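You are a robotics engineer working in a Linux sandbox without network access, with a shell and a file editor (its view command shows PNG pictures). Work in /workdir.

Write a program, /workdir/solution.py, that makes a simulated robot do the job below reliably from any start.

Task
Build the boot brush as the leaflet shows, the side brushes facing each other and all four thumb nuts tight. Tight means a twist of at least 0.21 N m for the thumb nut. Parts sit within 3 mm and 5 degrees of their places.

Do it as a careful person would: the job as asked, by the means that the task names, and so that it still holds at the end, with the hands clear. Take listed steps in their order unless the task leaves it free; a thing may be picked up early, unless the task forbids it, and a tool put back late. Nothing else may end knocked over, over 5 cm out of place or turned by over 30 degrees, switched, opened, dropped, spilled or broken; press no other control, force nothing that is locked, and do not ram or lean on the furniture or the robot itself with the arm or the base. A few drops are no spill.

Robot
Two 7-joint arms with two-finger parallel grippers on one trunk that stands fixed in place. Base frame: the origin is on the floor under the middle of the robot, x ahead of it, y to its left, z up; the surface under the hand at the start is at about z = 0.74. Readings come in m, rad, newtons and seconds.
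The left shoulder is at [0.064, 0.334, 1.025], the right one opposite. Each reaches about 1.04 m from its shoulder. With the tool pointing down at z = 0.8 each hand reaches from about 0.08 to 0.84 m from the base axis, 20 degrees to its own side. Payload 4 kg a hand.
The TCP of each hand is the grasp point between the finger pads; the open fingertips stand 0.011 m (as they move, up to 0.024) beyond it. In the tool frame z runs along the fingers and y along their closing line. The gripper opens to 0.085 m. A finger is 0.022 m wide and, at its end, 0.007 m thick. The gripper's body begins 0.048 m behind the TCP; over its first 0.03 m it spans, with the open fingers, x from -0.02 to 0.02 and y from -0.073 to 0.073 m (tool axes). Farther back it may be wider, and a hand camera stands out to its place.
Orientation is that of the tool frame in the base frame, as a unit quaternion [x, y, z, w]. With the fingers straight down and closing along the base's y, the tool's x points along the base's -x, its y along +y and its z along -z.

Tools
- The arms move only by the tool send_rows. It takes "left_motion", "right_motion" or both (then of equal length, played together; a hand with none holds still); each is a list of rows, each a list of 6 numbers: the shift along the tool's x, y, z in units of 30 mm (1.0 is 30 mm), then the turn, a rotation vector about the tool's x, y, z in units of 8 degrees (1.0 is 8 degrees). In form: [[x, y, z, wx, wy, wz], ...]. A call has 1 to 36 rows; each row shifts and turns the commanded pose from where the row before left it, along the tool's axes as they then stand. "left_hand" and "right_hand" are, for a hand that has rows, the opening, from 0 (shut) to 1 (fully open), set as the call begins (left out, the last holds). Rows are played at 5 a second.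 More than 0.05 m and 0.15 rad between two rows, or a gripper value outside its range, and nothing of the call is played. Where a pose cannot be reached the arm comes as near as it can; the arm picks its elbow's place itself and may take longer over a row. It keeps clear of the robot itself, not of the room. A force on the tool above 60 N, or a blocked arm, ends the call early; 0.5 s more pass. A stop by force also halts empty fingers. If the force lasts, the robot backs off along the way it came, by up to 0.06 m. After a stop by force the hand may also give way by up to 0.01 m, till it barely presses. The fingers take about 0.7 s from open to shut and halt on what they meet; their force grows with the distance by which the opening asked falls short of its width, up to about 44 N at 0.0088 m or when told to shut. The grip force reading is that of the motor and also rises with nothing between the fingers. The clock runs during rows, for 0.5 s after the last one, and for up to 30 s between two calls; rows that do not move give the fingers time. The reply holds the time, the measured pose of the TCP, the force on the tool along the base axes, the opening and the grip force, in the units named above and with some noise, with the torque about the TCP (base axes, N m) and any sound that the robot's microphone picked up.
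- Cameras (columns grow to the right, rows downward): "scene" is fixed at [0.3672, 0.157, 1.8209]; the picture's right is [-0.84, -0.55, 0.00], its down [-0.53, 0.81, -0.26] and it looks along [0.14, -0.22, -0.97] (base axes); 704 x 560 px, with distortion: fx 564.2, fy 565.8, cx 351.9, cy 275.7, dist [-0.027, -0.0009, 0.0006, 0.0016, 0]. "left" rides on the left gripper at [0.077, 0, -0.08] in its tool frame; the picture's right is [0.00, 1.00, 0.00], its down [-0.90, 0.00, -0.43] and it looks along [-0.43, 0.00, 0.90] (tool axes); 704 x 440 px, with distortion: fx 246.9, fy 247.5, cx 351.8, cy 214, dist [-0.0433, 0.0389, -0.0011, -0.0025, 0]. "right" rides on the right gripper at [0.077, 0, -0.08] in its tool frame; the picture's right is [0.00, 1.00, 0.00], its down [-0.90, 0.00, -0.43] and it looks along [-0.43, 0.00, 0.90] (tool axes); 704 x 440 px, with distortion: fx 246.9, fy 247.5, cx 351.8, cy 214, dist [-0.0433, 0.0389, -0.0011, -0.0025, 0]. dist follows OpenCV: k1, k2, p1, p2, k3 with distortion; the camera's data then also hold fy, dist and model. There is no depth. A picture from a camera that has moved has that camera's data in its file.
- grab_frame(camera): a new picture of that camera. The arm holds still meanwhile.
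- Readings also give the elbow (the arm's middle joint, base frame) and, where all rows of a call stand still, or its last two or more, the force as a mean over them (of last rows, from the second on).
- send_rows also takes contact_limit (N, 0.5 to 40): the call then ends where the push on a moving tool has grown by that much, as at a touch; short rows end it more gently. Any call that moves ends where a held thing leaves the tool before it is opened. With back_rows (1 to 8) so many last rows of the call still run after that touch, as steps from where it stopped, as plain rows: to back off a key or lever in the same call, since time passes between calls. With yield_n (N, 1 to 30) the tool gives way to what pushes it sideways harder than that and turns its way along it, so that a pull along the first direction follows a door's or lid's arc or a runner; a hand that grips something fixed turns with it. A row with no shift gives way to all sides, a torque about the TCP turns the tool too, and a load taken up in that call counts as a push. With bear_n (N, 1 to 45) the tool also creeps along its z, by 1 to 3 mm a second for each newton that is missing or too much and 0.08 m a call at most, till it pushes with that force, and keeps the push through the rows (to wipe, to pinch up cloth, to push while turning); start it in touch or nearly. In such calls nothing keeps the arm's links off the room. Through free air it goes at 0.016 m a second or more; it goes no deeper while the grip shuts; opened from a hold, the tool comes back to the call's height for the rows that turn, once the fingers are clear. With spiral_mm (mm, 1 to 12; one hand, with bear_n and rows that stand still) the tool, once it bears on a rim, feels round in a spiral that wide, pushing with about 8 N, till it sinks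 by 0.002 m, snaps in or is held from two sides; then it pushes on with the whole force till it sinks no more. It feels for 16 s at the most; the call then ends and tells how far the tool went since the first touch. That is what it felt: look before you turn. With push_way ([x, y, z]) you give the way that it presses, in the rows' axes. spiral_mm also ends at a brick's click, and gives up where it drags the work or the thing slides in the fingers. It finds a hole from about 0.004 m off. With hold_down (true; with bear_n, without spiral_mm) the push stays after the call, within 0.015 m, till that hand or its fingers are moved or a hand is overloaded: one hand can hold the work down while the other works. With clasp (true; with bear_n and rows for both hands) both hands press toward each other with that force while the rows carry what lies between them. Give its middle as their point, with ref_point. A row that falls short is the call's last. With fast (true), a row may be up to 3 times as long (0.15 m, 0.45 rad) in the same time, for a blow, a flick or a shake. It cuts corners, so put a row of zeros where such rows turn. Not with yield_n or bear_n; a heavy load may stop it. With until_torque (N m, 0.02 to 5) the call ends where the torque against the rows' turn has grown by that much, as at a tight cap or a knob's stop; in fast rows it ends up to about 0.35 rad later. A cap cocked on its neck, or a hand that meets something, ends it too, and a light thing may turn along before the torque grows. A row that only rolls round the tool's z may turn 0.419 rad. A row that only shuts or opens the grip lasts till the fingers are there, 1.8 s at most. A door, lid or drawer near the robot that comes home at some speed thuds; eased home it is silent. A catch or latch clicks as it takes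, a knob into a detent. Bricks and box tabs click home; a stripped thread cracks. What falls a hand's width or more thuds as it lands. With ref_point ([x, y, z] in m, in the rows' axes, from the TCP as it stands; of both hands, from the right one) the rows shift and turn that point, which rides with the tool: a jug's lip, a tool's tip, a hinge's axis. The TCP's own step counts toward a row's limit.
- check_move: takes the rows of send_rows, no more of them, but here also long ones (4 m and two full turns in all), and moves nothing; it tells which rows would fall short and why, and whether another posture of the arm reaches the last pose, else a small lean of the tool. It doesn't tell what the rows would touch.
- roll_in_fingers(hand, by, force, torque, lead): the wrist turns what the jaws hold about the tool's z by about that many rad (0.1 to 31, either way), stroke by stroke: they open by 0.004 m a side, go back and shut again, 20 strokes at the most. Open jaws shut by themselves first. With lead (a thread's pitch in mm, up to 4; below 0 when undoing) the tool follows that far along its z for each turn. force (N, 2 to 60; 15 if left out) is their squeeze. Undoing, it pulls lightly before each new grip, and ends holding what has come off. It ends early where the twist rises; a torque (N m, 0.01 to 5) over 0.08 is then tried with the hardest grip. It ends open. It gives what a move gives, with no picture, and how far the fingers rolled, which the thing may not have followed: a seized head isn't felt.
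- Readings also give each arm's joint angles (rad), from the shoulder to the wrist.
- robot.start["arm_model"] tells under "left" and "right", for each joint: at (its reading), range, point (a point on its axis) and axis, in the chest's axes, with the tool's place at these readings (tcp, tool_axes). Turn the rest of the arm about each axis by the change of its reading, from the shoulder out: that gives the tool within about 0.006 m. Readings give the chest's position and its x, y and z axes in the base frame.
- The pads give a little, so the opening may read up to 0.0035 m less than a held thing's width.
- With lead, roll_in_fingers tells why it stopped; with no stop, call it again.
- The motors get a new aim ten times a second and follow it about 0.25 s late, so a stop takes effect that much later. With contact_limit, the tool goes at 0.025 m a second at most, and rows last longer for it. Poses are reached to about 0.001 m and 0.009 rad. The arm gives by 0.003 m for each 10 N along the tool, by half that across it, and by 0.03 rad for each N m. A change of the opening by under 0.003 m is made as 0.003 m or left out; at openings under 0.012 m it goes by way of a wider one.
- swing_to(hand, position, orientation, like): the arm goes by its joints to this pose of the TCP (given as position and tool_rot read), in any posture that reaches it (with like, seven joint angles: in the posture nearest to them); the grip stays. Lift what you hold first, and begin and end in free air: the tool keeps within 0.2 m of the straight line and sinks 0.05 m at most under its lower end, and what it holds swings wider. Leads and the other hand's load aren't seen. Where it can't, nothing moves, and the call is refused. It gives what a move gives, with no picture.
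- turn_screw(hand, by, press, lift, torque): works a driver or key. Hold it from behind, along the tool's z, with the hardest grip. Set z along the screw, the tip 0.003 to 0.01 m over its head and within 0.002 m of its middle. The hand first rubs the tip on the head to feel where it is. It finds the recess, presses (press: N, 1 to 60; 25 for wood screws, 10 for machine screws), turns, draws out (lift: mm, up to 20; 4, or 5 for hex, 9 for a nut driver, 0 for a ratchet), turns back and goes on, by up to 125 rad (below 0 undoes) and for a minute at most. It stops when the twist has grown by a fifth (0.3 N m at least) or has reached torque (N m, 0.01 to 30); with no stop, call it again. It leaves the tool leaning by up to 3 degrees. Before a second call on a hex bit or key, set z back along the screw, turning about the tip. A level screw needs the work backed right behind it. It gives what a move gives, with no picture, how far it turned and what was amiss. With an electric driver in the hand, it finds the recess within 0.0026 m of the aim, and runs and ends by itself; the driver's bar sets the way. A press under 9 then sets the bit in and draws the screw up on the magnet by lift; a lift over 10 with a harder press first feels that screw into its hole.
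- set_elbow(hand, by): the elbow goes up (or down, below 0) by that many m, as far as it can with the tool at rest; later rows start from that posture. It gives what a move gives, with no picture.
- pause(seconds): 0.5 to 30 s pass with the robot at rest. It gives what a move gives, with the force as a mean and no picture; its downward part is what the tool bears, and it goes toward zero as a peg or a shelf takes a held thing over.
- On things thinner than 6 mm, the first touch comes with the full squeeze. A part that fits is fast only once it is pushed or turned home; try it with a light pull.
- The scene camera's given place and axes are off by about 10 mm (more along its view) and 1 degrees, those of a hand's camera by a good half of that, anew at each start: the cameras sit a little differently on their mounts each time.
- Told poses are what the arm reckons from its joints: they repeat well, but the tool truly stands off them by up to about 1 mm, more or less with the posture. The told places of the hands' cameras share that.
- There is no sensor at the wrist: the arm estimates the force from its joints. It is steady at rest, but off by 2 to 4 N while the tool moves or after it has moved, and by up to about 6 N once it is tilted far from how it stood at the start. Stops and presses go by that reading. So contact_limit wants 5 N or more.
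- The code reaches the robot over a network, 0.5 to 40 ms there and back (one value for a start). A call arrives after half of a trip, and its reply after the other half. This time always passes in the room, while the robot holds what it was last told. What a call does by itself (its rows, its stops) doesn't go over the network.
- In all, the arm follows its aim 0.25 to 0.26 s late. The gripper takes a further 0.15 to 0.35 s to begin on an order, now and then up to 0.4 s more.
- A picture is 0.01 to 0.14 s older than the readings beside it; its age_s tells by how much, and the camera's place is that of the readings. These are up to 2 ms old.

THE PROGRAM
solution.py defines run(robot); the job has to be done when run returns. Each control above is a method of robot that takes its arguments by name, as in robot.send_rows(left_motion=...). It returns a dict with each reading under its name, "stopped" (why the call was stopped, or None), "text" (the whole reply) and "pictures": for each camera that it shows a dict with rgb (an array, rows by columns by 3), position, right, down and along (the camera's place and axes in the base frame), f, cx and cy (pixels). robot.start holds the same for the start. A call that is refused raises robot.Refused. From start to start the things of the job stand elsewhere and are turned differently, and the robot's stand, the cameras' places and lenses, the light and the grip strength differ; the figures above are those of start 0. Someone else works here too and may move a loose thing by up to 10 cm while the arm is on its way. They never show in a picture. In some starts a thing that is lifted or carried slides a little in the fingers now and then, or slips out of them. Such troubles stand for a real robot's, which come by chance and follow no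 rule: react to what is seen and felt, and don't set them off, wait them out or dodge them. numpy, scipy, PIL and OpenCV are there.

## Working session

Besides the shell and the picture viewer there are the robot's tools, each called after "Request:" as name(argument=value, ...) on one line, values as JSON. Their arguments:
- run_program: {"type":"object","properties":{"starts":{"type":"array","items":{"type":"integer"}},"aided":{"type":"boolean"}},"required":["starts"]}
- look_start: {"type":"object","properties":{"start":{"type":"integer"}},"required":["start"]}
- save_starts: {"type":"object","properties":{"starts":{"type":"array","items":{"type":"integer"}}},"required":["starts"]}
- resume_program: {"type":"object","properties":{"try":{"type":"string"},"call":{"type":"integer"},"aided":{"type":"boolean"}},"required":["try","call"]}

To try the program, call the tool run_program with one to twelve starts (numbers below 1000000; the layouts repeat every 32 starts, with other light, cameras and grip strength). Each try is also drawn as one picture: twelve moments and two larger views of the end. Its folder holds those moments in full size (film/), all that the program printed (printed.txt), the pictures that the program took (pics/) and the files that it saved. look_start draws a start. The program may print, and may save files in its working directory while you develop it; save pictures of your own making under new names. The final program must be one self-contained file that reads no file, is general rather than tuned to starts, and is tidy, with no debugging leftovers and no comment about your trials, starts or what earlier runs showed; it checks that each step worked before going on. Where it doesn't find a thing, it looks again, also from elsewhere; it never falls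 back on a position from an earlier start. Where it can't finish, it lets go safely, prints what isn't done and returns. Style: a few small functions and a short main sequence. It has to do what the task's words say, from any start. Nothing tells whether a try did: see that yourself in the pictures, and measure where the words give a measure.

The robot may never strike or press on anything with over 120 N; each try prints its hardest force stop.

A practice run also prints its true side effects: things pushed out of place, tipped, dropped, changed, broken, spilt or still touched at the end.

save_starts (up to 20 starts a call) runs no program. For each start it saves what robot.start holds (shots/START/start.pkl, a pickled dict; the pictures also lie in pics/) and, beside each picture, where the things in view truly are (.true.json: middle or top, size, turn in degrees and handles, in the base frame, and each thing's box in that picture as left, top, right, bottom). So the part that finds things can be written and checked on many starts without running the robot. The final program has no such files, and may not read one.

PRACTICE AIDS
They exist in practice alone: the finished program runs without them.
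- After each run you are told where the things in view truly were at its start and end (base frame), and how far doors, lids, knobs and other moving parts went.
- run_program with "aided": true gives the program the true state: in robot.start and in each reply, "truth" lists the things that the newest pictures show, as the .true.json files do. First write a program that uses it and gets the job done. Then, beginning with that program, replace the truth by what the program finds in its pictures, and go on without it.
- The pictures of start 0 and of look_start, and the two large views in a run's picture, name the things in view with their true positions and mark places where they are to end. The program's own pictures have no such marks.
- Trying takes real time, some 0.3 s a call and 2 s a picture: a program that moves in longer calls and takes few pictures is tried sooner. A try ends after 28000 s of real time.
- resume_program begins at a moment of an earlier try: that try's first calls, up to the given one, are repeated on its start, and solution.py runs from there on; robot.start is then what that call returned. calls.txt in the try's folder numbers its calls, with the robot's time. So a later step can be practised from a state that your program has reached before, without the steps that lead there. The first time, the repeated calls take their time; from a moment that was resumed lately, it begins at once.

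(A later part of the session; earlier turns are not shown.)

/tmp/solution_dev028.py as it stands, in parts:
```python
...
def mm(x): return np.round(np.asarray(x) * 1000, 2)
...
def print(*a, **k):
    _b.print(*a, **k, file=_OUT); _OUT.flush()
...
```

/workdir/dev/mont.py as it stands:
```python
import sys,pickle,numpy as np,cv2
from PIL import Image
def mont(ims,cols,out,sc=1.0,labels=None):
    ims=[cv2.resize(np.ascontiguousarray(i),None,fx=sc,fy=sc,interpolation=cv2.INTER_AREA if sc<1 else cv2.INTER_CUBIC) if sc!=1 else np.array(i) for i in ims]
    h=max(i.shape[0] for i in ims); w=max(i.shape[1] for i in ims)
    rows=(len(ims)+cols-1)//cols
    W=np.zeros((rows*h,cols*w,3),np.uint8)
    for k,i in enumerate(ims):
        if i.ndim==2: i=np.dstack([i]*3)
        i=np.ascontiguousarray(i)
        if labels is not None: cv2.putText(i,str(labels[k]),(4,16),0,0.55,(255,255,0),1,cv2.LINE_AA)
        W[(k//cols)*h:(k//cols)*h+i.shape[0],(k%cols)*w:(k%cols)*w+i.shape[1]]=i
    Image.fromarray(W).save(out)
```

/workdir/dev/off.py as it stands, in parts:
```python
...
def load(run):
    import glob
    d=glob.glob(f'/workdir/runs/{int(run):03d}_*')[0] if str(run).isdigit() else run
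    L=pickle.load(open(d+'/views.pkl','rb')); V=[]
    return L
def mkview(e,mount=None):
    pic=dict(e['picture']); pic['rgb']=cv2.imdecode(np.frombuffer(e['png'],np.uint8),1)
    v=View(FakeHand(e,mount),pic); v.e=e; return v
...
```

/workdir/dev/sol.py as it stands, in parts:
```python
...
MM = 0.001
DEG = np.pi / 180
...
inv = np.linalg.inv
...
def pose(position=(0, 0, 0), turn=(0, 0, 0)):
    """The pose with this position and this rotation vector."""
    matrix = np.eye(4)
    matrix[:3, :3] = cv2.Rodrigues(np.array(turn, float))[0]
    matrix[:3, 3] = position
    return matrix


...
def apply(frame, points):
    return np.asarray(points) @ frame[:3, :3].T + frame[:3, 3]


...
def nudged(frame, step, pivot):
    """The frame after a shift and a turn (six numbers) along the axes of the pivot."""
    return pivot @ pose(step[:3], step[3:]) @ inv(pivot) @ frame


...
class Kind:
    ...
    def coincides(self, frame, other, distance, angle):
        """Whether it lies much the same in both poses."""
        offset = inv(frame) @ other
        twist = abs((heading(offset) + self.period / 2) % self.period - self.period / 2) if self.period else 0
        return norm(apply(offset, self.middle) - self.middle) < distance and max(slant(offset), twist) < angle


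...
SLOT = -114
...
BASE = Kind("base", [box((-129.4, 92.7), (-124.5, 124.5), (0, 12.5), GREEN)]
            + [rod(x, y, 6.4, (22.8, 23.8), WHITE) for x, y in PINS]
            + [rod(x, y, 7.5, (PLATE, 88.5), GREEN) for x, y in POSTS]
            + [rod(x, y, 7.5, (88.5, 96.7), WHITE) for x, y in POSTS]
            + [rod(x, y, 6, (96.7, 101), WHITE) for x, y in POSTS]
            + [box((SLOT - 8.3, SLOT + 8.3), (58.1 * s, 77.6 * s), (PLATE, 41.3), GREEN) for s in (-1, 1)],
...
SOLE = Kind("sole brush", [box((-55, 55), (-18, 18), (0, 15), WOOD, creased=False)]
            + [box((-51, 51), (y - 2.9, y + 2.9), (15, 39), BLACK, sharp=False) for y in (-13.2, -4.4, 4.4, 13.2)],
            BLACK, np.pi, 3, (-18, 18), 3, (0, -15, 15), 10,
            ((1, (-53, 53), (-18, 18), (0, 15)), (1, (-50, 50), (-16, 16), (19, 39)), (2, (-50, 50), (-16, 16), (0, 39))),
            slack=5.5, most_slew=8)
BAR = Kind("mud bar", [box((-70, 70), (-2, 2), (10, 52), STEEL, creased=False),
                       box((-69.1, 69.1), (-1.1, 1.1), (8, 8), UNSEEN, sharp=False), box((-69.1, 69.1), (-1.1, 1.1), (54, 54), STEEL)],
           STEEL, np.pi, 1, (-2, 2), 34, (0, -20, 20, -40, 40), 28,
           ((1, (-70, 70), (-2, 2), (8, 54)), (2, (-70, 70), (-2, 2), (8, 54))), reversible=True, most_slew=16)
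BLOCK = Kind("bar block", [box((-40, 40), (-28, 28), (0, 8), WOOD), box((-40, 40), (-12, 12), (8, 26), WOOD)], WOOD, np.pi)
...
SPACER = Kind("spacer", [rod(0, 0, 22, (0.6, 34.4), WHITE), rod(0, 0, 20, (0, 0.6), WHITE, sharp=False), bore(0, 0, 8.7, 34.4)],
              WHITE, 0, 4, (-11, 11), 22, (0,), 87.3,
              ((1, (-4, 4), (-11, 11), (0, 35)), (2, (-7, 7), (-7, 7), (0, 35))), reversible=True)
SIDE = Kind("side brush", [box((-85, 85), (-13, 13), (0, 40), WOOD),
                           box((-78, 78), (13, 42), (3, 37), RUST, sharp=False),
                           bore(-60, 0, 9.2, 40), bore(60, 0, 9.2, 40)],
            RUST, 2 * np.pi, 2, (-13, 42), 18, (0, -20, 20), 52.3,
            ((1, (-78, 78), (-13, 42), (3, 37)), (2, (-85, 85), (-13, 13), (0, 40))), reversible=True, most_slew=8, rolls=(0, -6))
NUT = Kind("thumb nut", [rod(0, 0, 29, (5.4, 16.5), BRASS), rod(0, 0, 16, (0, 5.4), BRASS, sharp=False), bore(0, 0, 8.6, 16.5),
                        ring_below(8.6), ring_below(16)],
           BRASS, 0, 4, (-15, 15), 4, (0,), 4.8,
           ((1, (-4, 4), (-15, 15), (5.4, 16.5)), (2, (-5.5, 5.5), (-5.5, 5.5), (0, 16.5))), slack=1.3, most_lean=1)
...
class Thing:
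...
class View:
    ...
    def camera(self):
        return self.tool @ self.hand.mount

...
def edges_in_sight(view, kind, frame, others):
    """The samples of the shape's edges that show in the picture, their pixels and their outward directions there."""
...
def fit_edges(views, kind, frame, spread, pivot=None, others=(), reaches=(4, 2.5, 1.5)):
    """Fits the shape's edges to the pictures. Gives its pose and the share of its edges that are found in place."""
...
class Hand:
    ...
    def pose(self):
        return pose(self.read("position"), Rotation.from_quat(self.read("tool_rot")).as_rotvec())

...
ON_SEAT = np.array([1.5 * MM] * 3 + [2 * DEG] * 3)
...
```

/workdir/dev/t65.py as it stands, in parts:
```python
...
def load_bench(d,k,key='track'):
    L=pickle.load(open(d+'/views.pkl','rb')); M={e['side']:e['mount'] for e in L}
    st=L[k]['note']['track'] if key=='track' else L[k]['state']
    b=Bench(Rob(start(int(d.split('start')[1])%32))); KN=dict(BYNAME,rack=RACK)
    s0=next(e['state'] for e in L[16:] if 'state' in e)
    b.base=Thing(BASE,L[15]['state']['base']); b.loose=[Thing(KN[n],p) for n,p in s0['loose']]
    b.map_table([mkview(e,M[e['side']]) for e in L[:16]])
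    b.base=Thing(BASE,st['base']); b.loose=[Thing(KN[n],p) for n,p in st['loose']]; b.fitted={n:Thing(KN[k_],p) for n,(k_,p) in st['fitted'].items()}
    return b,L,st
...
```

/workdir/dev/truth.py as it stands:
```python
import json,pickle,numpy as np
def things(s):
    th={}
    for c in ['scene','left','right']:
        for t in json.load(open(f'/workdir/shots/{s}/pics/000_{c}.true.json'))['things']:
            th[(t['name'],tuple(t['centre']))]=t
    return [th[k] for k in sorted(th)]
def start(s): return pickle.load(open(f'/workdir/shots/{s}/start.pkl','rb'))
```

```bash
cd /workdir; tail -n +15 runs/038_start358/log.txt | cut -c1-230; echo; grep -nE "contact_limit': 10|hand': 0.0|SETBACK|press_home|check_load|seen_at" runs/039_start353/log.txt | cut -c1-200
```

```text
  draw_base_near [v-1 cpu0.1] [ 599.09 -167.09  740.  ] h-16.27 s0.00
== 0 sole brush (fitted)
== 1 sole brush (fitted)
== 2 sole brush (fitted)
== 3 mud bar
  choose_plan [v-1 cpu2.1] None
  plan_slide [v-1 cpu0.3] left [457.54 -96.5  769.22] h180.00 s179.00 lean [ 1. -0.  0.] steps 4/4 to [ 427.54 -106.5   769.22]
    #1 t330 r 25  p[ 481.1 -530.1 1049.7] w85.2 F[0.5 0.1 0.4]     
    #2 t337 l 30 {'left_hand': 0.0} p[455.6 -97.8 786.2] w0.0 F[ 1.2  0.3 -0.5]     
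    #3 t339 l 13 {'contact_limit': 7} p[456.7 -97.3 768.5] w0.0 F[ 1.2 -1.   0.9] STOP stopped in row 9 (left hand): the force on the tool changed     
    #4 t341 l 8 {'contact_limit': 20} p[ 440.9 -106.5  768.2] w0.0 F[4.4 0.8 7.9]     
    #5 t342 l 7 {'contact_limit': 7} p[ 439.8 -106.4  768.2] w0.0 F[2.4 1.6 1.5] STOP stopped in row 3 (left hand): the force on the tool changed     
    #6 t344 l 5 {'contact_limit': 20} p[ 430.5 -107.6  768.2] w0.0 F[ 4.1 -1.3  6.9]     
    #7 t345 l 4  p[ 427.5 -106.4  877.4] w0.0 F[ 1.5  1.2 -1. ]     
  track_down mud bar [427.76 -87.47 742.  ] h73.91 s90.00 at [457.54 -96.06 742.  ]
    #8 t351 l 28  p[ 482.8  528.9 1051.1] w0.0 F[ 2.1 -0.3 -0.1]     
    #9 t357 r 27 {'right_hand': 1.0} p[427.7 -92.8 924.9] w85.2 F[ 0.6 -1.   1.2]     
    #11 t361 r 15 {'right_hand': 1.0} p[458.3 -66.5 924.8] w85.2 F[-0.4 -0.5  1.1]     
    #13 t365 r 15 {'right_hand': 1.0} p[487.3 -94.7 924.3] w85.2 F[-0.5 -0.1 -0.1]     
    #15 t368 r 15 {'right_hand': 1.0} p[ 461.5 -126.4  926. ] w85.2 F[0.5 0.5 1.7]     
  locate [v3 cpu9.5] mud bar [402.3  -98.07 742.  ] h-106.09 s90.00 foot 0.0 upright False true-est [-0.09 -0.34  0.  ] yaw 74.0 tilt 90
  track_down [v3 cpu10.9] True fitted 3->3
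== 3 mud bar
  choose_plan [v3 cpu0.4] left mud bar at [402.3  -98.07 742.  ] h-106.09 s90.00 lean 90/0 off [ -0.   -20.36  31.  ] w46+8 goal None cost 6.14
    #17 t383 r 15  p[ 479.6 -530.  1050.6] w85.2 F[ 2.4  1.  -0.8]     
    #18 t388 l 22 {'left_hand': 1.0} p[ 431.1 -107.6  883. ] w84.8 F[ 0.6 -0.3  1.4]     
  observe [v4 cpu0.0] 12
  seen_at [v4 cpu0.0] True mud bar edges 0.93 [0.59 0.   0.29] [-0.    0.12  0.  ] true-est [-0.18  0.37  0.  ] yaw 74.0 tilt 90
    #20 t391 l 5 {'left_hand': 0.635} p[ 430.9 -107.6  882.9] w54.0 F[ 0.7 -0.3  1.4]     
    #21 t392 l 3 {'left_hand': 0.635} p[ 431.6 -107.   813. ] w54.0 F[ 0.5 -0.4  0.8]     
  observe [v5 cpu0.0] 12
  seen_at [v5 cpu0.0] True mud bar edges 0.98 [-0.34  0.   -0.17] [ 0.   -0.04 -0.  ] true-est [-0.12 -0.02  0.  ] yaw 74.0 tilt 90
    #23 t394 l 5 {'left_hand': 0.729} p[ 432.4 -106.9  812.9] w62.0 F[ 1.2 -1.3  1. ]     
    #24 t395 l 2 {'left_hand': 0.729} p[ 431.6 -107.   811.9] w62.0 F[ 1.3 -0.5  0.5]     
  observe [v6 cpu0.0] 12
  seen_at [v6 cpu0.0] True mud bar edges 0.98 [ 0.1  0.  -0. ] [-0.    0.05  0.  ] true-est [-0.08  0.1   0.  ] yaw 74.0 tilt 90
    #26 t398 l 5 {'left_hand': 0.635} p[ 431.6 -107.1  812. ] w54.0 F[ 1.6 -0.6  0.5]     
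    #27 t398 l 2 {'left_hand': 0.635} p[ 432.1 -107.4  813.2] w54.0 F[ 0.6 -0.3 -0.4]     
  observe [v7 cpu0.0] 12
  seen_at [v7 cpu0.0] True mud bar edges 0.96 [ 0.33  0.   -0.02] [-0.    0.01  0.  ] true-est [0.04 0.42 0.  ] yaw 74.0 tilt 90
  approach [v7 cpu2.4] left mud bar at [402.2  -98.76 742.  ] h-106.23 s90.00 lean 90/0 off [ -0.   -20.36  31.  ] w46+4 goal None cost 7.09 true-est [0.04 0.42 0.  ] yaw 74.0 tilt 90
    #29 t400 l 2  p[ 431.8 -107.1  811.5] w54.0 F[ 1.2  0.  -0.1]     
    #30 t403 l 3 {'contact_limit': 10} p[ 432.3 -107.6  760.6] w54.0 F[1.4 0.8 4.2]     
    #31 t405 l 5 {'left_hand': 0.0} p[ 432.6 -108.3  762.1] w46.0 F[0.6 1.7 5.4]     
  plan_meeting [v7 cpu0.2] [600.    21.92 898.08] h180.00 s45.00 giver [600.66  14.21 934.21] h-0.00 s135.00 taker [560.   -19.96 939.96] h0.00 s135.00
    #32 t411 l 27  p[ 600.    84.8 1003.5] w46.0 F[0.4 1.9 0.5]     
    #33 t416 r 16 {'right_hand': 0.235} p[ 561.1  -90.4 1010.4] w20.0 F[-3.5 -1.3  1.7]     
    #34 t417 l 6  p[601.1  14.  933.7] w46.0 F[ 0.9  1.1 -0.7]     
    #35 t418 r 3  p[559.5 -51.8 970.4] w20.0 F[-2.5 -1.5  1.9]     
    #36 t421 r 3 {'contact_limit': 10} p[560.6 -20.2 939.7] w20.0 F[-1.9  0.   2.6]     
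    #37 t423 r 5 {'right_hand': 0.0} p[560.8 -20.1 940. ] w4.0 F[-1.4 -0.2  3.5]     
    #38 t425 l 5 {'left_hand': 0.729} p[601.4  13.8 933.4] w62.4 F[2.  1.6 0.5]     
    #39 t427 l 6  p[ 601.2   85.2 1004.4] w62.4 F[1.3 1.8 1.7]     
    #40 t429 r 6  p[ 560.3  -91.3 1011.2] w4.0 F[-1.1 -1.2  0.1]     
    #41 t432 l 16  p[ 478.7  529.3 1050.9] w62.4 F[ 0.6 -0.1 -0.4]     
    #42 t437 r 19  p[ 478.9 -172.4  907.3] w4.0 F[ 0.7  1.  -1.1]     
  check_load [v8 cpu0.0] mud bar slid(tool axes) [-11.   0.  -0.] [ 0. -0. -0.] edges 0.96 true-est [ 2.93 10.94 -0.71] yaw -106.0 tilt 0
  refit_base [v8 cpu0.4] seat moved [ 0.43 -0.32  0.83] [ 0.09 -0.08  0.03] edges 0.75 0.85
    #44 t439 r 5  p[ 482.  -162.5  861.2] w4.0 F[0.4 1.3 0.2]     
  check_load [v9 cpu0.0] mud bar slid(tool axes) [-5.2  0.  -0. ] [-0. -0. -0.] edges 0.85 true-est [ 4.6  15.96 -0.58] yaw -106.0 tilt 0
  refit_base [v9 cpu0.3] seat moved [-0.2   0.09  0.79] [ 0.11 -0.09  0.02] edges 0.76 0.87
    #46 t440 r 2  p[ 483.  -156.9  842.7] w4.0 F[ 0.7 -0.4 -0.3]     
    #47 t441 r 2  p[ 483.9 -158.   842.2] w4.0 F[-0.6 -0.2 -0.2]     
    #48 t442 r 2  p[ 483.9 -156.8  841.7] w4.0 F[-0.3 -1.9  0.1]     
    #49 t443 r 2  p[ 484.3 -158.2  842.3] w4.0 F[-0.3  1.2 -1.3]     
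    #50 t446 r 17 {'contact_limit': 16} p[ 483.3 -158.   810.8] w4.0 F[-0.6 -0.5  2. ] STOP stopped in row 15 (right hand): the force on the tool change    
  press_home [v9 cpu0.0] True above 4.6 aside [-0.74  0.  ]
    #52 t450 r 5 {'right_hand': 0.141} p[ 483.4 -158.1  810.7] w12.0 F[-1.5  1.3  1. ]     
    #53 t451 r 3  p[ 483.4 -158.2  881.7] w12.0 F[ 1.  -2.1  0.6]     
  seen_at [v10 cpu0.0] True mud bar edges 0.6 [ 0.23  0.05 -0.1 ] [ 0.05 -0.02  0.47] true-est [ 4.84 15.23 15.61] yaw -106.0 tilt 14
== 3 mud bar (fitted)
== 4 spacer
== 5 spacer
== 6 spacer
== 7 spacer
== 8 side brush
== 9 side brush
== 10 thumb nut
== 11 thumb nut
== 12 thumb nut
== 13 thumb nut
    #55 t452 r 2  p[ 483.8 -158.5  901.6] w12.0 F[0.  0.4 1.6]     
    #56 t455 r 15  p[ 479.5 -530.  1049.8] w12.0 F[-0.3  1.8  0.8]     
The boot brush is built.
END sim 455.4 real 115.60042786598206

22:    #1 t308 l 25 {'left_hand': 0.0} p[848.3 315.1 796.7] w0.0 F[-1.7 -0.4 -1.6]     
73:  seen_at [v4 cpu0.0] True mud bar edges 0.8 [ 0.17 -0.   -0.06] [0.   0.18 0.  ] true-est [-0.44 -0.61  0.  ] yaw -145.0 tilt 90
77:  seen_at [v5 cpu0.0] True mud bar edges 0.83 [-0.26 -0.    0.04] [0.   0.04 0.  ] true-est [-0.66 -0.72  0.  ] yaw -145.0 tilt 90
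80:    #55 t416 l 3 {'contact_limit': 10} p[711.9 391.8 758.5] w62.4 F[-0.2 -0.2 -0.2]     
81:    #56 t418 l 5 {'left_hand': 0.0} p[712.2 391.  761.6] w46.0 F[-0.8 -1.5  4.1]     
87:    #61 t434 r 3 {'contact_limit': 10} p[639.8 -20.3 939.5] w19.6 F[ 0.2 -0.9 -1.4]     
88:    #62 t436 r 5 {'right_hand': 0.0} p[639.8 -20.4 939.5] w4.0 F[ 0.  -1.2 -1.3]     
94:  check_load [v6 cpu0.0] mud bar slid(tool axes) [-1.2 -0.   0. ] [-0. -0.  0.] edges 0.83 true-est [-0.41 -0.01  1.05] yaw 9.0 tilt 0
97:  check_load [v7 cpu0.0] mud bar slid(tool axes) [0. 0. 0.] [ 0.  0. -0.] edges 0.82 true-est [-0.23  0.21  0.43] yaw 9.0 tilt 0
104:  press_home [v7 cpu0.0] True above -1.0 aside [-0.    0.21]
107:  seen_at [v8 cpu0.0] True mud bar edges 0.66 [-0.12 -0.53 -0.36] [-0.79  0.1   0.04] true-est [-0.85  0.9   0.15] yaw 9.0 tilt 0
```

View /workdir/runs/038_start358/film.png

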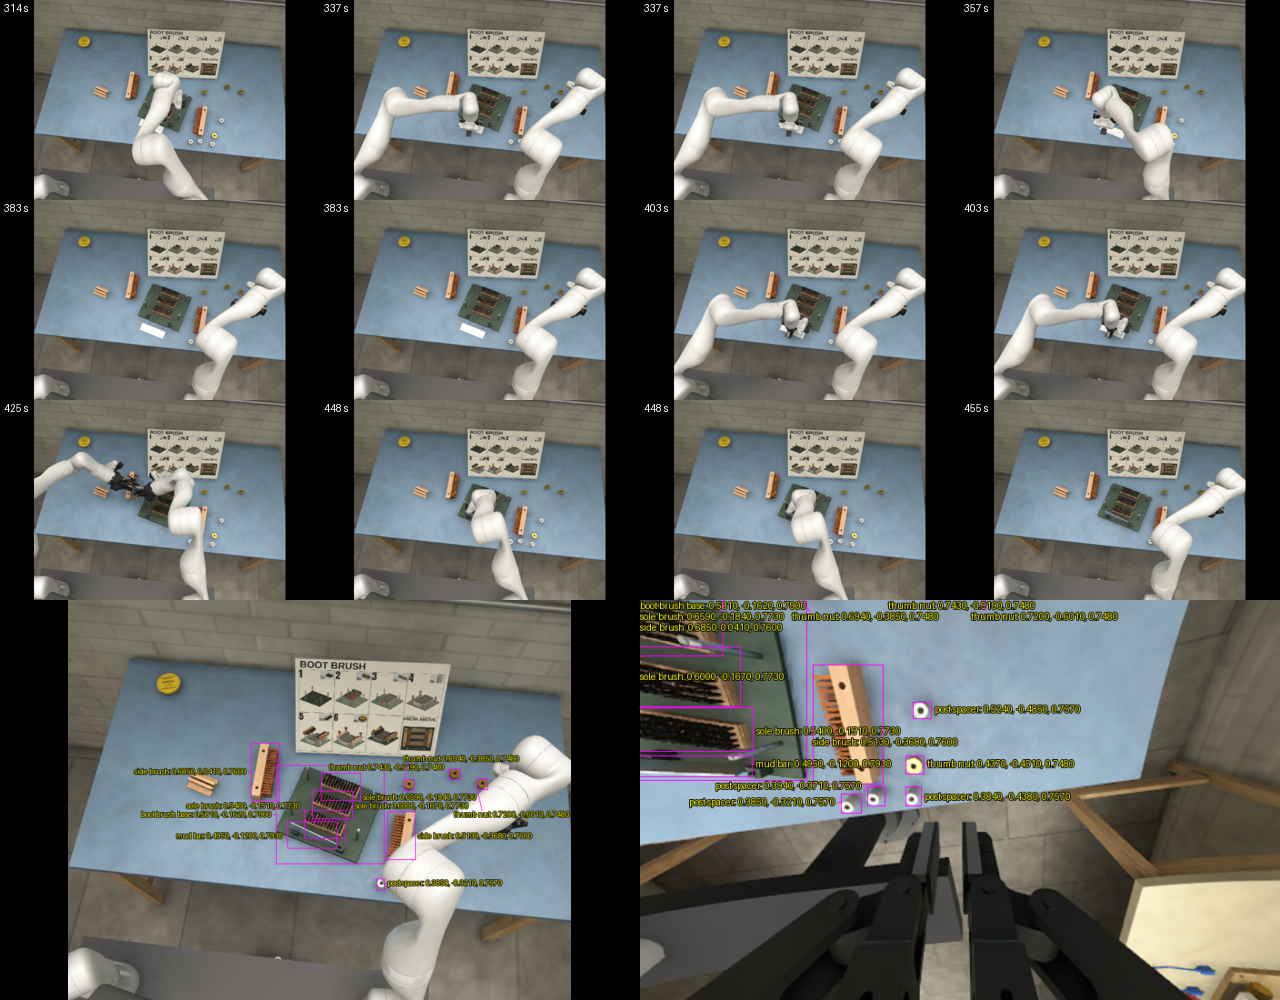

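```bash
cd /workdir; cat dev/src/30_vision.py
```

```text
# ---------------------------------------------------------------- vision

CAMERA = pose((0.077, 0, -0.08), (0, -25.5 * DEG, 0)) @ spin(np.pi / 2)
ON_TABLE = np.array([10 * MM, 10 * MM, 0, 0, 0, 10 * DEG])
BASE_ROUGH = np.array([2.5 * MM, 2.5 * MM, 1 * MM, 0.1 * DEG, 0.1 * DEG, 1 * DEG])
BASE_FINE = np.array([1 * MM, 1 * MM, 0.7 * MM, 0.1 * DEG, 0.1 * DEG, 0.3 * DEG])
STEPS = np.diag([6 * MM] * 3 + [8 * DEG] * 3)
BURNT_OUT = 249


def agreement_table():
    """How well each seen colour (column) speaks for a shape's colour (row)."""
    table = np.full((HOLE + 1, HOLE + 1), -1.0)
    np.fill_diagonal(table, 1)
    for drawn, seen, value in [(BLACK, WOOD, 0.5), (BLACK, WHITE, 0), (BLACK, BLUE, -0.4), (BLACK, RUST, 0),
                               (RUST, WOOD, 0.2), (RUST, BLACK, 0.5), (RUST, BLUE, -0.4), (RUST, WHITE, 0),
                               (WOOD, WHITE, 0.2), (WOOD, RUST, 0), (WOOD, BLACK, -0.3), (WOOD, BRASS, -0.3),
                               (GREEN, BLACK, 0.3), (GREEN, WHITE, 0), (BRASS, BLACK, 0), (BRASS, WOOD, 0.6), (BRASS, WHITE, 0.4), (BRASS, GREEN, 0),
                               (BRASS, RUST, 0), (WHITE, WOOD, -0.3), (STEEL, WHITE, 1), (STEEL, BLUE, -0.2)]:
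        table[drawn, seen] = value
    table[HOLE] = 0.5
    table[HOLE, [BLUE, GREEN]] = 0
    table[:, UNSEEN] = table[UNSEEN] = 0
    return table


AGREEMENT = agreement_table()


def colours_of(rgb):
    """Names each pixel's colour. The blue table is the reference for light and colour cast; beyond it, all is UNSEEN."""
    logs = np.log(cv2.GaussianBlur(rgb.astype(np.float32), (0, 0), 0.7) + 8)
    red, green, blue = logs.transpose(2, 0, 1)
    tones = np.dstack([red - blue, green - (red + blue) / 2, logs.mean(2)])
    lit = tones[tones[..., 2] > np.percentile(tones[..., 2], 45)]
    table = np.median(lit[lit[:, 0] < np.percentile(lit[:, 0], 4) + 0.1], axis=0)
    warm, greenish, light = (tones - table).transpose(2, 0, 1)
    rules = [((light < -1.35) & (warm < 1), BLACK),
             ((warm > 0.4) & (greenish > 0.06 + 0.08 * warm) & (warm + light / 4 > 0.4), BRASS),
             ((warm < 0.5) & (greenish > 0.05) & (light < 0), GREEN),
             ((warm < 0.15) & (red < np.log(BURNT_OUT + 8)), BLUE), ((light < -0.95) & (warm < 0.9), BLACK),
             (warm + 2 * np.maximum(greenish, 0) < 0.48, WHITE), (warm < 1, WOOD)]
    colours = np.select(*zip(*rules), RUST).astype(np.uint8)
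    return colours * outline_of(cv2.erode(np.isin(colours, (BLUE, GREEN)).astype(np.uint8), np.ones((9, 9))), 9)


def outline_of(mask, pen=1):
    """The mask's convex hull, filled."""
    hull = np.zeros(mask.shape, np.uint8)
    if mask.any():
        cv2.fillConvexPoly(hull, cv2.convexHull(cv2.findNonZero(mask.astype(np.uint8))), 1)
    return cv2.dilate(hull, np.ones((pen, pen)))


class View:
    """A hand camera's picture, with the tool's pose as it was taken."""

    def __init__(self, hand, picture):
        self.hand, self.rgb = hand, picture["rgb"].astype(np.float32)
        self.focal = np.array([picture["f"], picture["fy"]])
        self.centre = np.array([picture["cx"], picture["cy"]])
        self.lens = np.array(picture["dist"], float)
        axes = Rotation.from_matrix(np.c_[picture["right"], picture["down"], picture["along"]])
        self.tool = pose(hand.pose[:3, 3], axes.as_rotvec()) @ pose(turn=-turn_of(CAMERA))
        self.colours = colours_of(picture["rgb"])
        self.fingers = fingers(hand.width)

    @property
    def camera(self):
        return self.tool @ self.hand.mount

    @property
    def load(self):
        return carried(self.tool, [self.hand.load] if self.hand.load else [])

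    def distort(self, flat):
        k1, k2, p1, p2, k3 = self.lens
        x, y = flat.T
        r = np.minimum(x * x + y * y, 2.5)
        gain = 1 + r * (k1 + r * (k2 + r * k3))
        return np.c_[x * gain + 2 * p1 * x * y + p2 * (r + 2 * x * x), y * gain + 2 * p2 * x * y + p1 * (r + 2 * y * y)]

    def pixels(self, local):
        """The pixels of points that are given in the camera's frame."""
        flat = np.clip(local[:, :2] / np.maximum(local[:, 2:], 5 * MM), -8, 8)
        return self.distort(flat) * self.focal + self.centre

    def project(self, points):
        return self.pixels(apply(inv(self.camera), points))

    def on_level(self, pixels, z):
        """Where the rays of these pixels meet the height z."""
        seen = (np.asarray(pixels, float) - self.centre) / self.focal
        flat = seen.copy()
        for _ in range(15):
            flat += 0.7 * (seen - self.distort(flat))
        rays = np.c_[flat, np.ones(len(flat))] @ self.camera[:3, :3].T
        eye = self.camera[:3, 3]
        return eye + rays * ((z - eye[2]) / np.minimum(rays[:, 2:], -0.05))

    def draw(self, solids, frame):
        """The solids' colours as the camera would see them, and the window of the picture that they lie in."""
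        local = apply(inv(self.camera) @ frame, np.concatenate([solid.corners for solid in solids]))
        pixels, ranges = self.pixels(local), norm(local, axis=1)
        limits = self.colours.shape[::-1]
        low = np.clip(pixels.min(0) - 6, 0, np.subtract(limits, 1)).astype(int)
        high = np.clip(pixels.max(0) + 7, low + 1, limits).astype(int)
        drawing = np.zeros((high - low)[::-1], np.uint8)
        ends = np.cumsum([len(solid.corners) for solid in solids])
        spans = [(slice(end - len(solid.corners), end), solid.colour) for end, solid in zip(ends, solids) if solid.colour]
        for span, colour in sorted(spans, key=lambda item: -ranges[item[0]].max()):
            cv2.fillConvexPoly(drawing, cv2.convexHull(((pixels[span] - low) * 16).astype(np.int32)), colour, shift=4)
        return drawing, (slice(low[1], high[1]), slice(low[0], high[0]))

    def without(self, things=(), margin=2):
        """The picture's colours, with the fingers and these things made UNSEEN."""
        cover = np.zeros_like(self.colours)
        for solids, frame in [(self.fingers, self.tool)] + [(thing.kind.solids, thing.pose) for thing in things]:
            drawing, window = self.draw(solids, frame)
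            cover[window] |= drawing
        return np.where(cv2.dilate(cover, np.ones((2 * margin + 1,) * 2, np.uint8)) > 0, UNSEEN, self.colours)


def climb(score, frame, steps, pivot, rounds):
    """Moves the frame, by ever smaller multiples of the steps, to where the score is highest. Gives both."""
    best, offset = score(frame), np.zeros(6)
    for scale in 0.5 ** np.arange(rounds):
        for _ in range(6):
            before = best
            for step, sign in product(steps, (scale, -scale)):
                value = score(nudged(frame, offset + sign * step, pivot))
                if value > best:
                    best, offset = value, offset + sign * step
            if best == before:
                break
    return nudged(frame, offset, pivot), best


def match_colours(view, colours, kind, frame, steps, pivot, rounds=4):
    """Moves the shape to where its colours agree best with the picture."""
    def score(trial):
        drawing, window = view.draw(kind.solids, trial)
        return AGREEMENT[drawing, colours[window]].sum() * norm(apply(trial, kind.middle) - view.camera[:3, 3]) ** 1.5

    return climb(score, frame, steps, pivot, rounds)


def likeness(view, colours, kind, frame):
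    """The shape's agreement with the picture (up to 1), the share of it that is seen, and the share of ground round it."""
    drawing, window = view.draw(kind.solids, frame)
    seen = colours[window]
    inside = (drawing > 0) & (seen != UNSEEN)
    near, far = (cv2.dilate(drawing, np.ones((size, size), np.uint8)) > 0 for size in (5, 11))
    ring = seen[far & ~near & (seen != UNSEEN)]
    whole = cv2.contourArea(cv2.convexHull(view.project(apply(frame, kind.corners)).astype(np.float32)))
    return (AGREEMENT[drawing, seen].sum() / max(inside.sum(), 1), inside.sum() / max(whole, 1),
            np.isin(ring, (BLUE, GREEN)).sum() / max(len(ring), 1))


def edges_in_sight(view, kind, frame, others):
    """The samples of the shape's edges that show in the picture, their pixels and their outward directions there."""
    eye = apply(inv(frame), view.camera[:3, 3])
    edges = kind.edges
    facing = [((eye - edges[:, :3]) * edges[:, k:k + 3]).sum(1) > 0 for k in (6, 9)]
    shows = (facing[0] != facing[1]) | (facing[0] & (edges[:, 13] > 0))
    edges = edges[np.where(np.isin(edges[:, 12], (HOLE, UNSEEN)), facing[1], shows)]
    for solids, place in [(kind.solids, frame), (view.fingers, view.tool)] + [(o.kind.solids, o.pose) for o in others]:
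        into = inv(place) @ frame
        for solid in solids:
            if solid.colour not in (HOLE, UNSEEN) and len(edges):
                edges = edges[~solid.hides(apply(into, edges[:, :3]), apply(into, eye))]
    pixels = view.project(apply(frame, edges[:, :3]))
    along = unit(view.project(apply(frame, edges[:, :3] + 0.2 * MM * edges[:, 3:6])) - pixels)
    inside = ((pixels > 8) & (pixels < np.subtract(view.colours.shape[::-1], 9))).all(1)
    return edges[inside], pixels[inside], (along[:, ::-1] * (1, -1))[inside]


def seek_edges(view, pixels, normals, reach):
    """How far off, along its normal, the picture's edge lies from each pixel, and how clear that edge is."""
    offsets = np.arange(-reach - 2, reach + 2.01, 0.25)
    profile = 0
    for aside in (-0.8, 0, 0.8):
        spots = (pixels + aside * normals[:, ::-1] * (1, -1))[:, None] + offsets[:, None] * normals[:, None]
        profile = profile + cv2.remap(view.rgb, spots.astype(np.float32), None, cv2.INTER_CUBIC) / 3
    slope, offsets = norm(profile[:, 4:] - profile[:, :-4], axis=2), offsets[2:-2]
    peaks = (slope >= np.roll(slope, 1, 1)) & (slope >= np.roll(slope, -1, 1)) & (abs(offsets) <= reach)
    merit = np.where(peaks, np.sqrt(slope) * np.exp(-0.7 * (offsets / reach) ** 2), 0)
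    best = merit.argmax(1)
    strength = np.where(merit.max(1) > 0, slope[np.arange(len(best)), best], 0)
    weights = np.maximum(slope - 0.7 * strength[:, None], 0) * (abs(offsets - offsets[best, None]) <= 1.25)
    return weights @ offsets / np.maximum(weights.sum(1), 1e-9), np.clip((strength - 3) / 12, 0, 1)


def edge_pairs(view, kind, frame, others, reach):
    """Points on the shape's edges, the pixels where they are found, the normals there, and weights."""
    edges, pixels, normals = edges_in_sight(view, kind, frame, others)
    offsets, weights = seek_edges(view, pixels, normals, reach) if len(edges) else (np.zeros(0), np.zeros(0))
    return edges[:, :3], pixels + offsets[:, None] * normals, normals, weights


def solve(misses, weights, guess, spread, tolerance):
    """Robust least squares over the pixel misses; the spread says how far each unknown may be from zero."""
    free = np.flatnonzero(spread)
    for _ in range(4):
        miss = misses(guess)
        slopes = np.array([(misses(guess + 1e-5 * np.eye(len(guess))[k]) - miss) / 1e-5 for k in free])
        trust = weights / (1 + (miss / tolerance) ** 2) ** 2
        prior = 1 / spread[free] ** 2
        guess = guess.copy()
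        guess[free] -= np.linalg.solve((slopes * trust) @ slopes.T + np.diag(prior),
                                       (slopes * trust) @ miss + prior * guess[free])
    return guess


def edge_misses(views, pairs, frame):
    """By how many pixels the shape's edges, in this pose, miss those that were found."""
    return np.concatenate([((view.project(apply(frame, points)) - found) * normals).sum(1)
                           for view, (points, found, normals, _) in zip(views, pairs)])


def fit_edges(views, kind, frame, spread, pivot=None, others=(), reaches=(4, 2.5, 1.5)):
    """Fits the shape's edges to the pictures. Gives its pose and the share of its edges that are found in place."""
    pivot = pose(frame[:3, 3]) if pivot is None else pivot
    step = np.zeros(6)

    def misses(trial):
        return edge_misses(views, pairs, nudged(frame, trial, pivot))

    for reach in reaches:
        pairs = [edge_pairs(view, kind, nudged(frame, step, pivot), others, reach) for view in views]
        weights = np.concatenate([pair[3] for pair in pairs])
        if len(weights) < 8:
            return frame, 0.0
        step = solve(misses, weights, step, spread, 0.6 * reach)
    return nudged(frame, step, pivot), np.mean((abs(misses(step)) < 0.8) & (weights > 0.2))


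def best_shift(view, kind, frame, shifts, others=()):
    """The shape's pose after that one of the shifts which lays most of its edges on the picture's, best on the ground's."""
    edges, _, normals = edges_in_sight(view, kind, frame, others)
    ground = np.isin(view.colours, (BLUE, GREEN)).astype(np.float32)

    def cover(shift):
        local = apply(inv(view.camera) @ pose(shift) @ frame, edges[:, :3])
        pixels = view.pixels(local)
        offsets, clarity = seek_edges(view, pixels, normals, 1.5)
        sides = cv2.remap(ground, np.float32([pixels - 3 * normals, pixels + 3 * normals]), None, cv2.INTER_LINEAR)
        return ((clarity * np.exp(-offsets ** 2) + 0.5 * abs(sides[0] - sides[1]) - 0.5) / local[:, 2]).sum()

    return pose(max(shifts, key=cover)) @ frame if len(edges) else frame


def bar_slide(view, frame):
    """How far the mud bar, seen edge on, lies along itself from this pose: where the strip on its edge ends, and its chamfer."""
    way = np.sign(view.tool[:3, 0] @ frame[:3, 0])
    shifts = np.arange(-13, 12, 0.2)

    def steps(x, z):
        spots = [view.project(apply(frame, [np.multiply((way * (x + shift), y, z), MM) for shift in shifts]))
                 for y in (-0.6, -0.3, 0, 0.3, 0.6)]
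        strip = np.median(cv2.remap(view.rgb, np.float32(spots), None, cv2.INTER_LINEAR), axis=0)
        return np.sqrt(norm(strip[4:] - strip[:-4], axis=1))

    end, chamfer = steps(68.3, 54), steps(70, 52)
    return way * shifts[10 + np.argmax((end + 0.7 * chamfer)[8:] - np.maximum.accumulate(end)[:-8])] * MM


def table_steps(kind):
    return STEPS[[0, 1, 5] if kind.period else [0, 1]]


def blobs(view, colours, kind, z):
    """The middles, at height z, of the patches that may be of this kind: by its own colour first, then by like ones."""
    metres = (view.camera[2, 3] - z) / view.focal[0]
    gap = np.ones((1 + 2 * int(3 * MM / metres),) * 2, np.uint8)
    found = []
    for least in (1, 0.4):
        mask = cv2.morphologyEx((AGREEMENT[kind.colour, colours] >= least).astype(np.uint8), cv2.MORPH_CLOSE, gap)
        for outline in cv2.findContours(cv2.morphologyEx(mask, cv2.MORPH_OPEN, gap), cv2.RETR_EXTERNAL, cv2.CHAIN_APPROX_SIMPLE)[0]:
            moments = cv2.moments(view.on_level(outline[:, 0], z)[:, None, :2].astype(np.float32))
            if 0.2 < moments["m00"] / np.prod(kind.size[:2]) < 12:
                middle = np.array([moments["m10"], moments["m01"]]) / moments["m00"]
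                if all(norm(middle - other) > 8 * MM for other in found):
                    found.append(middle)
    return found


def match_any(view, colours, kind, frames):
    """The best match of the shape's colours, starting from each of these poses on the table."""
    def matched(frame, rounds):
        return match_colours(view, colours, kind, frame, table_steps(kind), pose(apply(frame, kind.middle)), rounds)

    best = sorted((matched(frame, 1) for frame in frames), key=lambda trial: -trial[1])[:2]
    return max((matched(frame, 4) for frame, _ in best), key=lambda trial: trial[1])[0]


def all_headings(kind):
    return np.arange(0, kind.period or 0.1, 20 * DEG)


@dataclass
class Sighting:
    pose: np.ndarray
    edges: float    # the share of its edges that are found in place
    colour: float
    seen: float
    ground: float

    @property
    def sure(self):
        return min(self.edges, self.seen) > 0.5 and self.colour > 0.3 and self.edges + self.colour + self.ground > 2.05


def sight(view, kind, middle, headings, others, known=()):
    """The best fit of a thing that rests on the table near this place, or near a pose in which it is known."""
    colours, sightings = view.without(others), []
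    matches = [match_any(view, colours, kind, [kind.resting(middle, angle, roll) for angle in headings]) for roll in kind.rolls]
    for frame in [*known, *matches]:
        frame, edges = fit_edges([view], kind, frame, ON_TABLE * (1, 1, 1, 1, 1, kind.period > 0), others=others)
        sightings.append(Sighting(frame, edges, *likeness(view, colours, kind, frame)))
    return max(sightings, key=lambda sighting: sighting.edges + sighting.colour)


def fit_nearby(view, shape, frame, shifts, pivot, others):
    """The best of the edge fits that start from the base's pose, shifted these ways."""
    return max((fit_edges([view], shape, pose((x, y, 0)) @ frame, BASE_ROUGH, pivot, others, (5, 3, 1.5)) for x, y in shifts),
               key=lambda fit: fit[1])


def fit_base(view, colours, shape, middle, lift):
    """The best fit of the base near this place and this far over the table. Its pins and posts tell which way it lies."""
    rough = match_any(view, colours, shape, [raised(shape.resting(middle, angle), lift) for angle in all_headings(shape)])
    pivot = pose(apply(rough, shape.middle))
    loose = np.array([10 * MM, 10 * MM, 6 * MM, 0.7 * DEG, 0.7 * DEG, 5 * DEG])
    fits = []
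    for angle, steps in product(np.arange(4) * np.pi / 2, (STEPS[[0, 1, 5]], STEPS[[0, 1, 2, 5]])):
        frame = match_colours(view, colours, shape, pivot @ spin(angle) @ inv(pivot) @ rough, steps, pivot)[0]
        fits.append(fit_edges([view], shape, frame, loose, reaches=(6, 4, 2.5, 1.5)))
    return max(fits, key=lambda fit: fit[1])


def find_base(view, shape=BASE, hints=()):
    """The base's pose in one picture, or None. To a camera that is not calibrated it may seem too high or too low."""
    colours = view.without(margin=12)
    best, most = None, 0.65
    for lift in np.array([0, 12, -12, 24, -24]) * MM:
        for middle in [*hints, *blobs(view, colours, shape, TABLE + PLATE * MM + lift)]:
            frame, edges = fit_base(view, colours, shape, middle, lift)
            if edges > most:
                best, most = frame, edges
        if most > 0.75:
            break
    return best


def fit_mount(views, bases):
    """The camera's true place on the hand, the base's pose and the miss in pixels, from a first fit in each view."""
    base = levelled(bases[0], TABLE)
    spread = np.r_[[8 * MM] * 3, [0.7 * DEG] * 3, 30 * MM, 30 * MM, 0, 0, 0, 5 * DEG]
    step, told = np.zeros(12), views[0].hand.mount

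    def misses(trial):
        mount, frame = told @ pose(trial[:3], trial[3:6]), base @ pose(trial[6:9], trial[9:])
        return np.concatenate([((view.pixels(apply(inv(view.tool @ mount) @ frame, points)) - found) * normals).sum(1)
                               for view, (points, found, normals, _) in zip(views, pairs)])

    pairs = [edge_pairs(view, BASE, frame, (), 1.5) for view, frame in zip(views, bases)]
    for tolerance in (30, 5, 1.5, 1):
        step = solve(misses, np.concatenate([pair[3] for pair in pairs]), step, spread, tolerance)
    return told @ pose(step[:3], step[3:6]), base @ pose(step[6:9], step[9:]), np.median(abs(misses(step)))
```

```bash
cd /workdir/dev; cat > t81.py <<'E'
from off import *
L=load(38)
ims=[]
for k in (8,9,10):
    v=mkview(L[k]); ims.append(v.rgb.astype(np.uint8))
L=load(39)
v=mkview(L[6]); ims.append(v.rgb.astype(np.uint8))
im=np.vstack([np.hstack(ims[:2]),np.hstack(ims[2:])])
cv2.imwrite('/tmp/a.png',im[...,::-1])
E
OMP_NUM_THREADS=1 python3 t81.py
```

```text
(no output)
```

View /tmp/a.png

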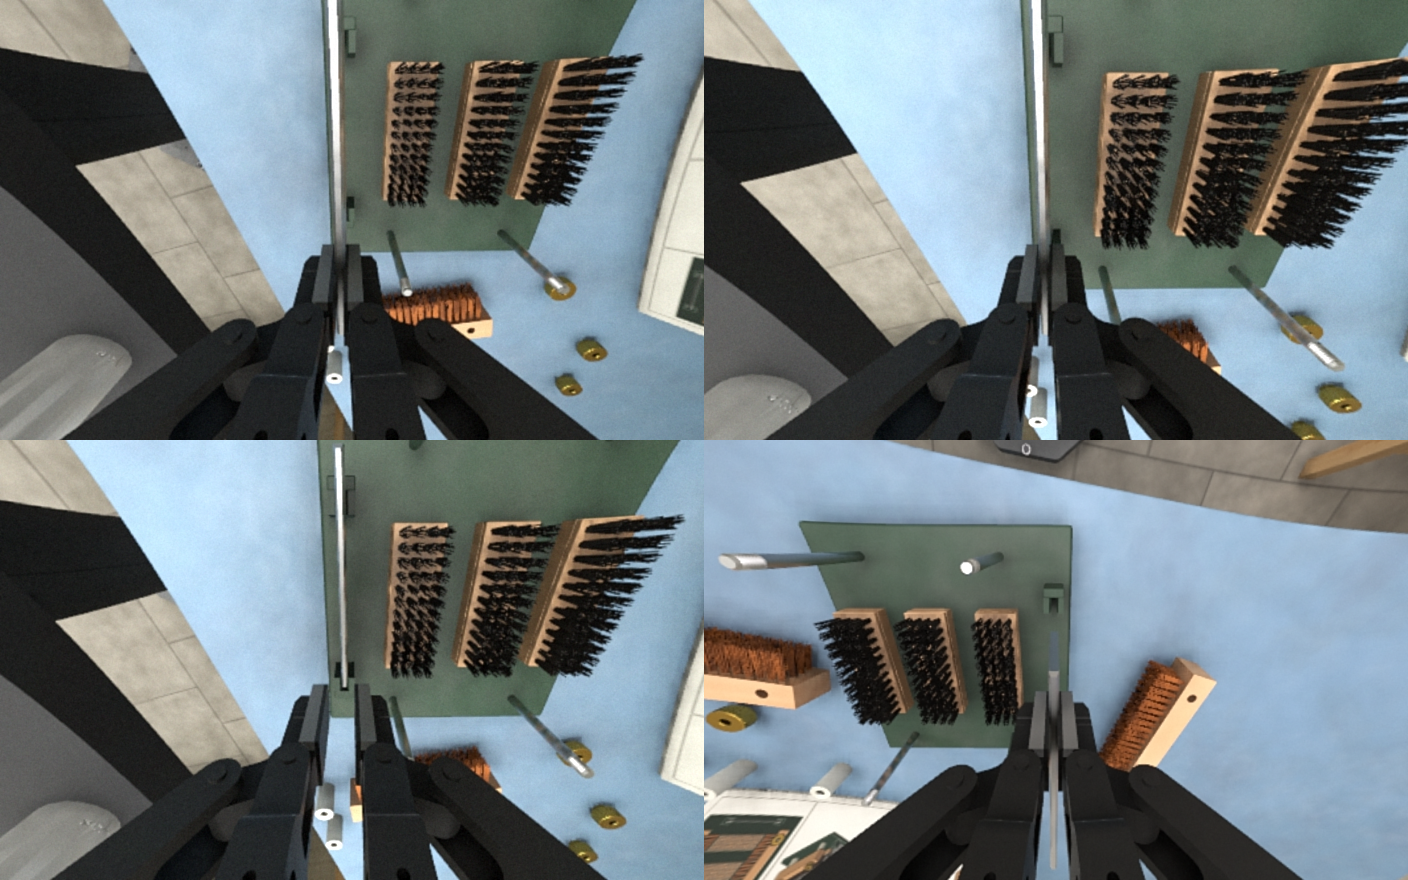

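```bash
cd /workdir/dev; ls ../runs | sed 's/_.*//' | uniq -c | tail -22 | tr '\n' ' '; cat t65.py | head -30; cat > t82.py <<'E'
from t65 import *
import glob
rows=[]
for d in sorted(glob.glob('/workdir/runs/031_*')+glob.glob('/workdir/runs/030_*')):
    try: L=pickle.load(open(d+'/views.pkl','rb'))
    except Exception: continue
    n=0
    for k,e in enumerate(L):
        st=e.get('state')
        if not st or 3 not in st['fitted'] or 8 in st['fitted'] or 'aim' not in e['where'] and 'insert' not in e['where']: continue
        base=st['base']; v=mkview(e); eye=apply(inv(base),v.camera[:3,3])
        if abs(eye[0]-SLOT*MM)>0.13: continue
        KN={x.name:x for x in (BASE,SOLE,BAR,BLOCK,SPACER,SIDE,NUT)}
        oth=[Thing(BASE,base)]+[Thing(KN[a],base@p) for m,(a,p) in st['fitted'].items() if m!=3]
        P=base@st['fitted'][3][1]
        ne=len(edges_in_sight(v,BAR,P,oth)[0])
        f,ed=fit_edges([v],BAR,P,ON_SEAT,pose(apply(P,BAR.middle)),oth)
        # wrong hypotheses: tilted about either end
        w=[]
        for s in (-1,1):
            Q=nudged(P,np.array([0,0,0,0,s*12*DEG,0]),P@pose((s*0.07,0,0.008)))
            g,e2=fit_edges([v],BAR,Q,ON_SEAT,pose(apply(Q,BAR.middle)),oth); w.append(e2*BAR.coincides(g,Q,4*MM,6*DEG))
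        rows.append((*mm(eye-(SLOT*MM,0,0)),ne,ed*BAR.coincides(f,P,4*MM,6*DEG),*w)); n+=1
        if n>8: break
R=np.array(rows); R=R[R[:,0].argsort()]
np.save('/tmp/R.npy',R)
for lo,hi in ((-130,-60),(-60,-25),(-25,-8),(-8,8),(8,25),(25,60),(60,130)):
    m=(R[:,0]>=lo)&(R[:,0]<hi)&(R[:,3]>50)
    if m.any(): print(lo,hi,m.sum(),'true',np.percentile(R[m,4],(0,10,50)),'false',np.percentile(R[m,5:].max(1),(50,90,100)))
E
OMP_NUM_THREADS=1 python3 t82.py
```

```text
      1 018       6 019      12 020      12 021      12 022      12 023      12 024       1 025       1 026       1 027      12 028       1 029      12 030      12 031       1 032       1 033       1 034       1 035       1 036       1 037       1 038       1 039 from t28 import *
def load_bench(d,k,key='track'):
    L=pickle.load(open(d+'/views.pkl','rb')); M={e['side']:e['mount'] for e in L}
    st=L[k]['note']['track'] if key=='track' else L[k]['state']
    b=Bench(Rob(start(int(d.split('start')[1])%32))); KN=dict(BYNAME,rack=RACK)
    s0=next(e['state'] for e in L[16:] if 'state' in e)
    b.base=Thing(BASE,L[15]['state']['base']); b.loose=[Thing(KN[n],p) for n,p in s0['loose']]
    b.map_table([mkview(e,M[e['side']]) for e in L[:16]])
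    b.base=Thing(BASE,st['base']); b.loose=[Thing(KN[n],p) for n,p in st['loose']]; b.fitted={n:Thing(KN[k_],p) for n,(k_,p) in st['fitted'].items()}
    return b,L,st
if __name__=='__main__':
    d='/workdir/runs/030_start346'
    b,L,st=load_bench(d,35); views=[mkview(e) for e in L[35:39]]
    tr=b.traces(views); blk=[t for t in b.loose if t.kind is BLOCK][0]
    for f in fine_fits(tr,BAR,[blk.pose],b.things()): print(show(f[0]),f[1],f[2],np.round(np.array(f[3])*1e6), 0.4*np.prod(BAR.size[:2])*1e6)
    pl=likely_places(tr,BAR)
    for p in islice(pl,3):
        print('place',mm(p))
        for f in fine_fits(tr,BAR,rough_fits(tr,BAR,p,b.things()),b.things()): print('  ',show(f[0]),round(f[1],2),round(f[2]),np.round(np.array(f[3])*1e6))
    ims=[np.hstack([PAL[t.colours],t.view.rgb.astype(np.uint8)]) for t in tr]
    cv2.imwrite('/tmp/a.png',np.vstack(ims)[...,::-1])
    print('block',show(blk.pose),[t for t in L[36]['truth'] if 'mud' in t['name']], b.foreign.dtype)
    fr=locate(tr,BAR,[st['pose'],blk.pose],b.things()); th=Thing(BAR,fr); print(show(fr),mm(th.middle),th.foot,th.upright)
    b.loose.append(th); p=choose_plan(b,BAR,SEATS[3][1]); print(p.hand.side,show(p.grip),show(p.pick),p.cost,p.goal)
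    fake_take(b,p); print(can_stand(p.hand), plan_seat(p.hand,BAR,inv(p.hand.load.pose)[None],Room(b.heights()),b.base.pose@SEATS[3][1])[1])
    b.loose.remove(th) if th in b.loose else 0
    fits=list(fine_fits(tr,BAR,[st['pose'],blk.pose],b.things())); best=max(fits,key=lambda f:f[2])[0]
    for f in fine_fits(tr,BAR,lookalikes(BAR,best),b.things()): print('  ',show(f[0]),round(f[1],2),round(f[2]),np.round(np.array(f[3])*1e6))
-60 -25 6 true [0.8409 0.8636 0.9202] false [0.7604 0.8362 0.8403]
-25 -8 9 true [0.7736 0.7845 0.871 ] false [0.7065 0.7776 0.7832]
-8 8 3 true [0.593  0.6479 0.8673] false [0.8333 0.8583 0.8646]
8 25 4 true [0.6466 0.6489 0.6869] false [0.3508 0.5668 0.6389]
25 60 17 true [0.6818 0.7076 0.7863] false [0.3681 0.6579 0.8119]
60 130 64 true [0.2951 0.4055 0.6439] false [0.2922 0.4475 0.5818]
```

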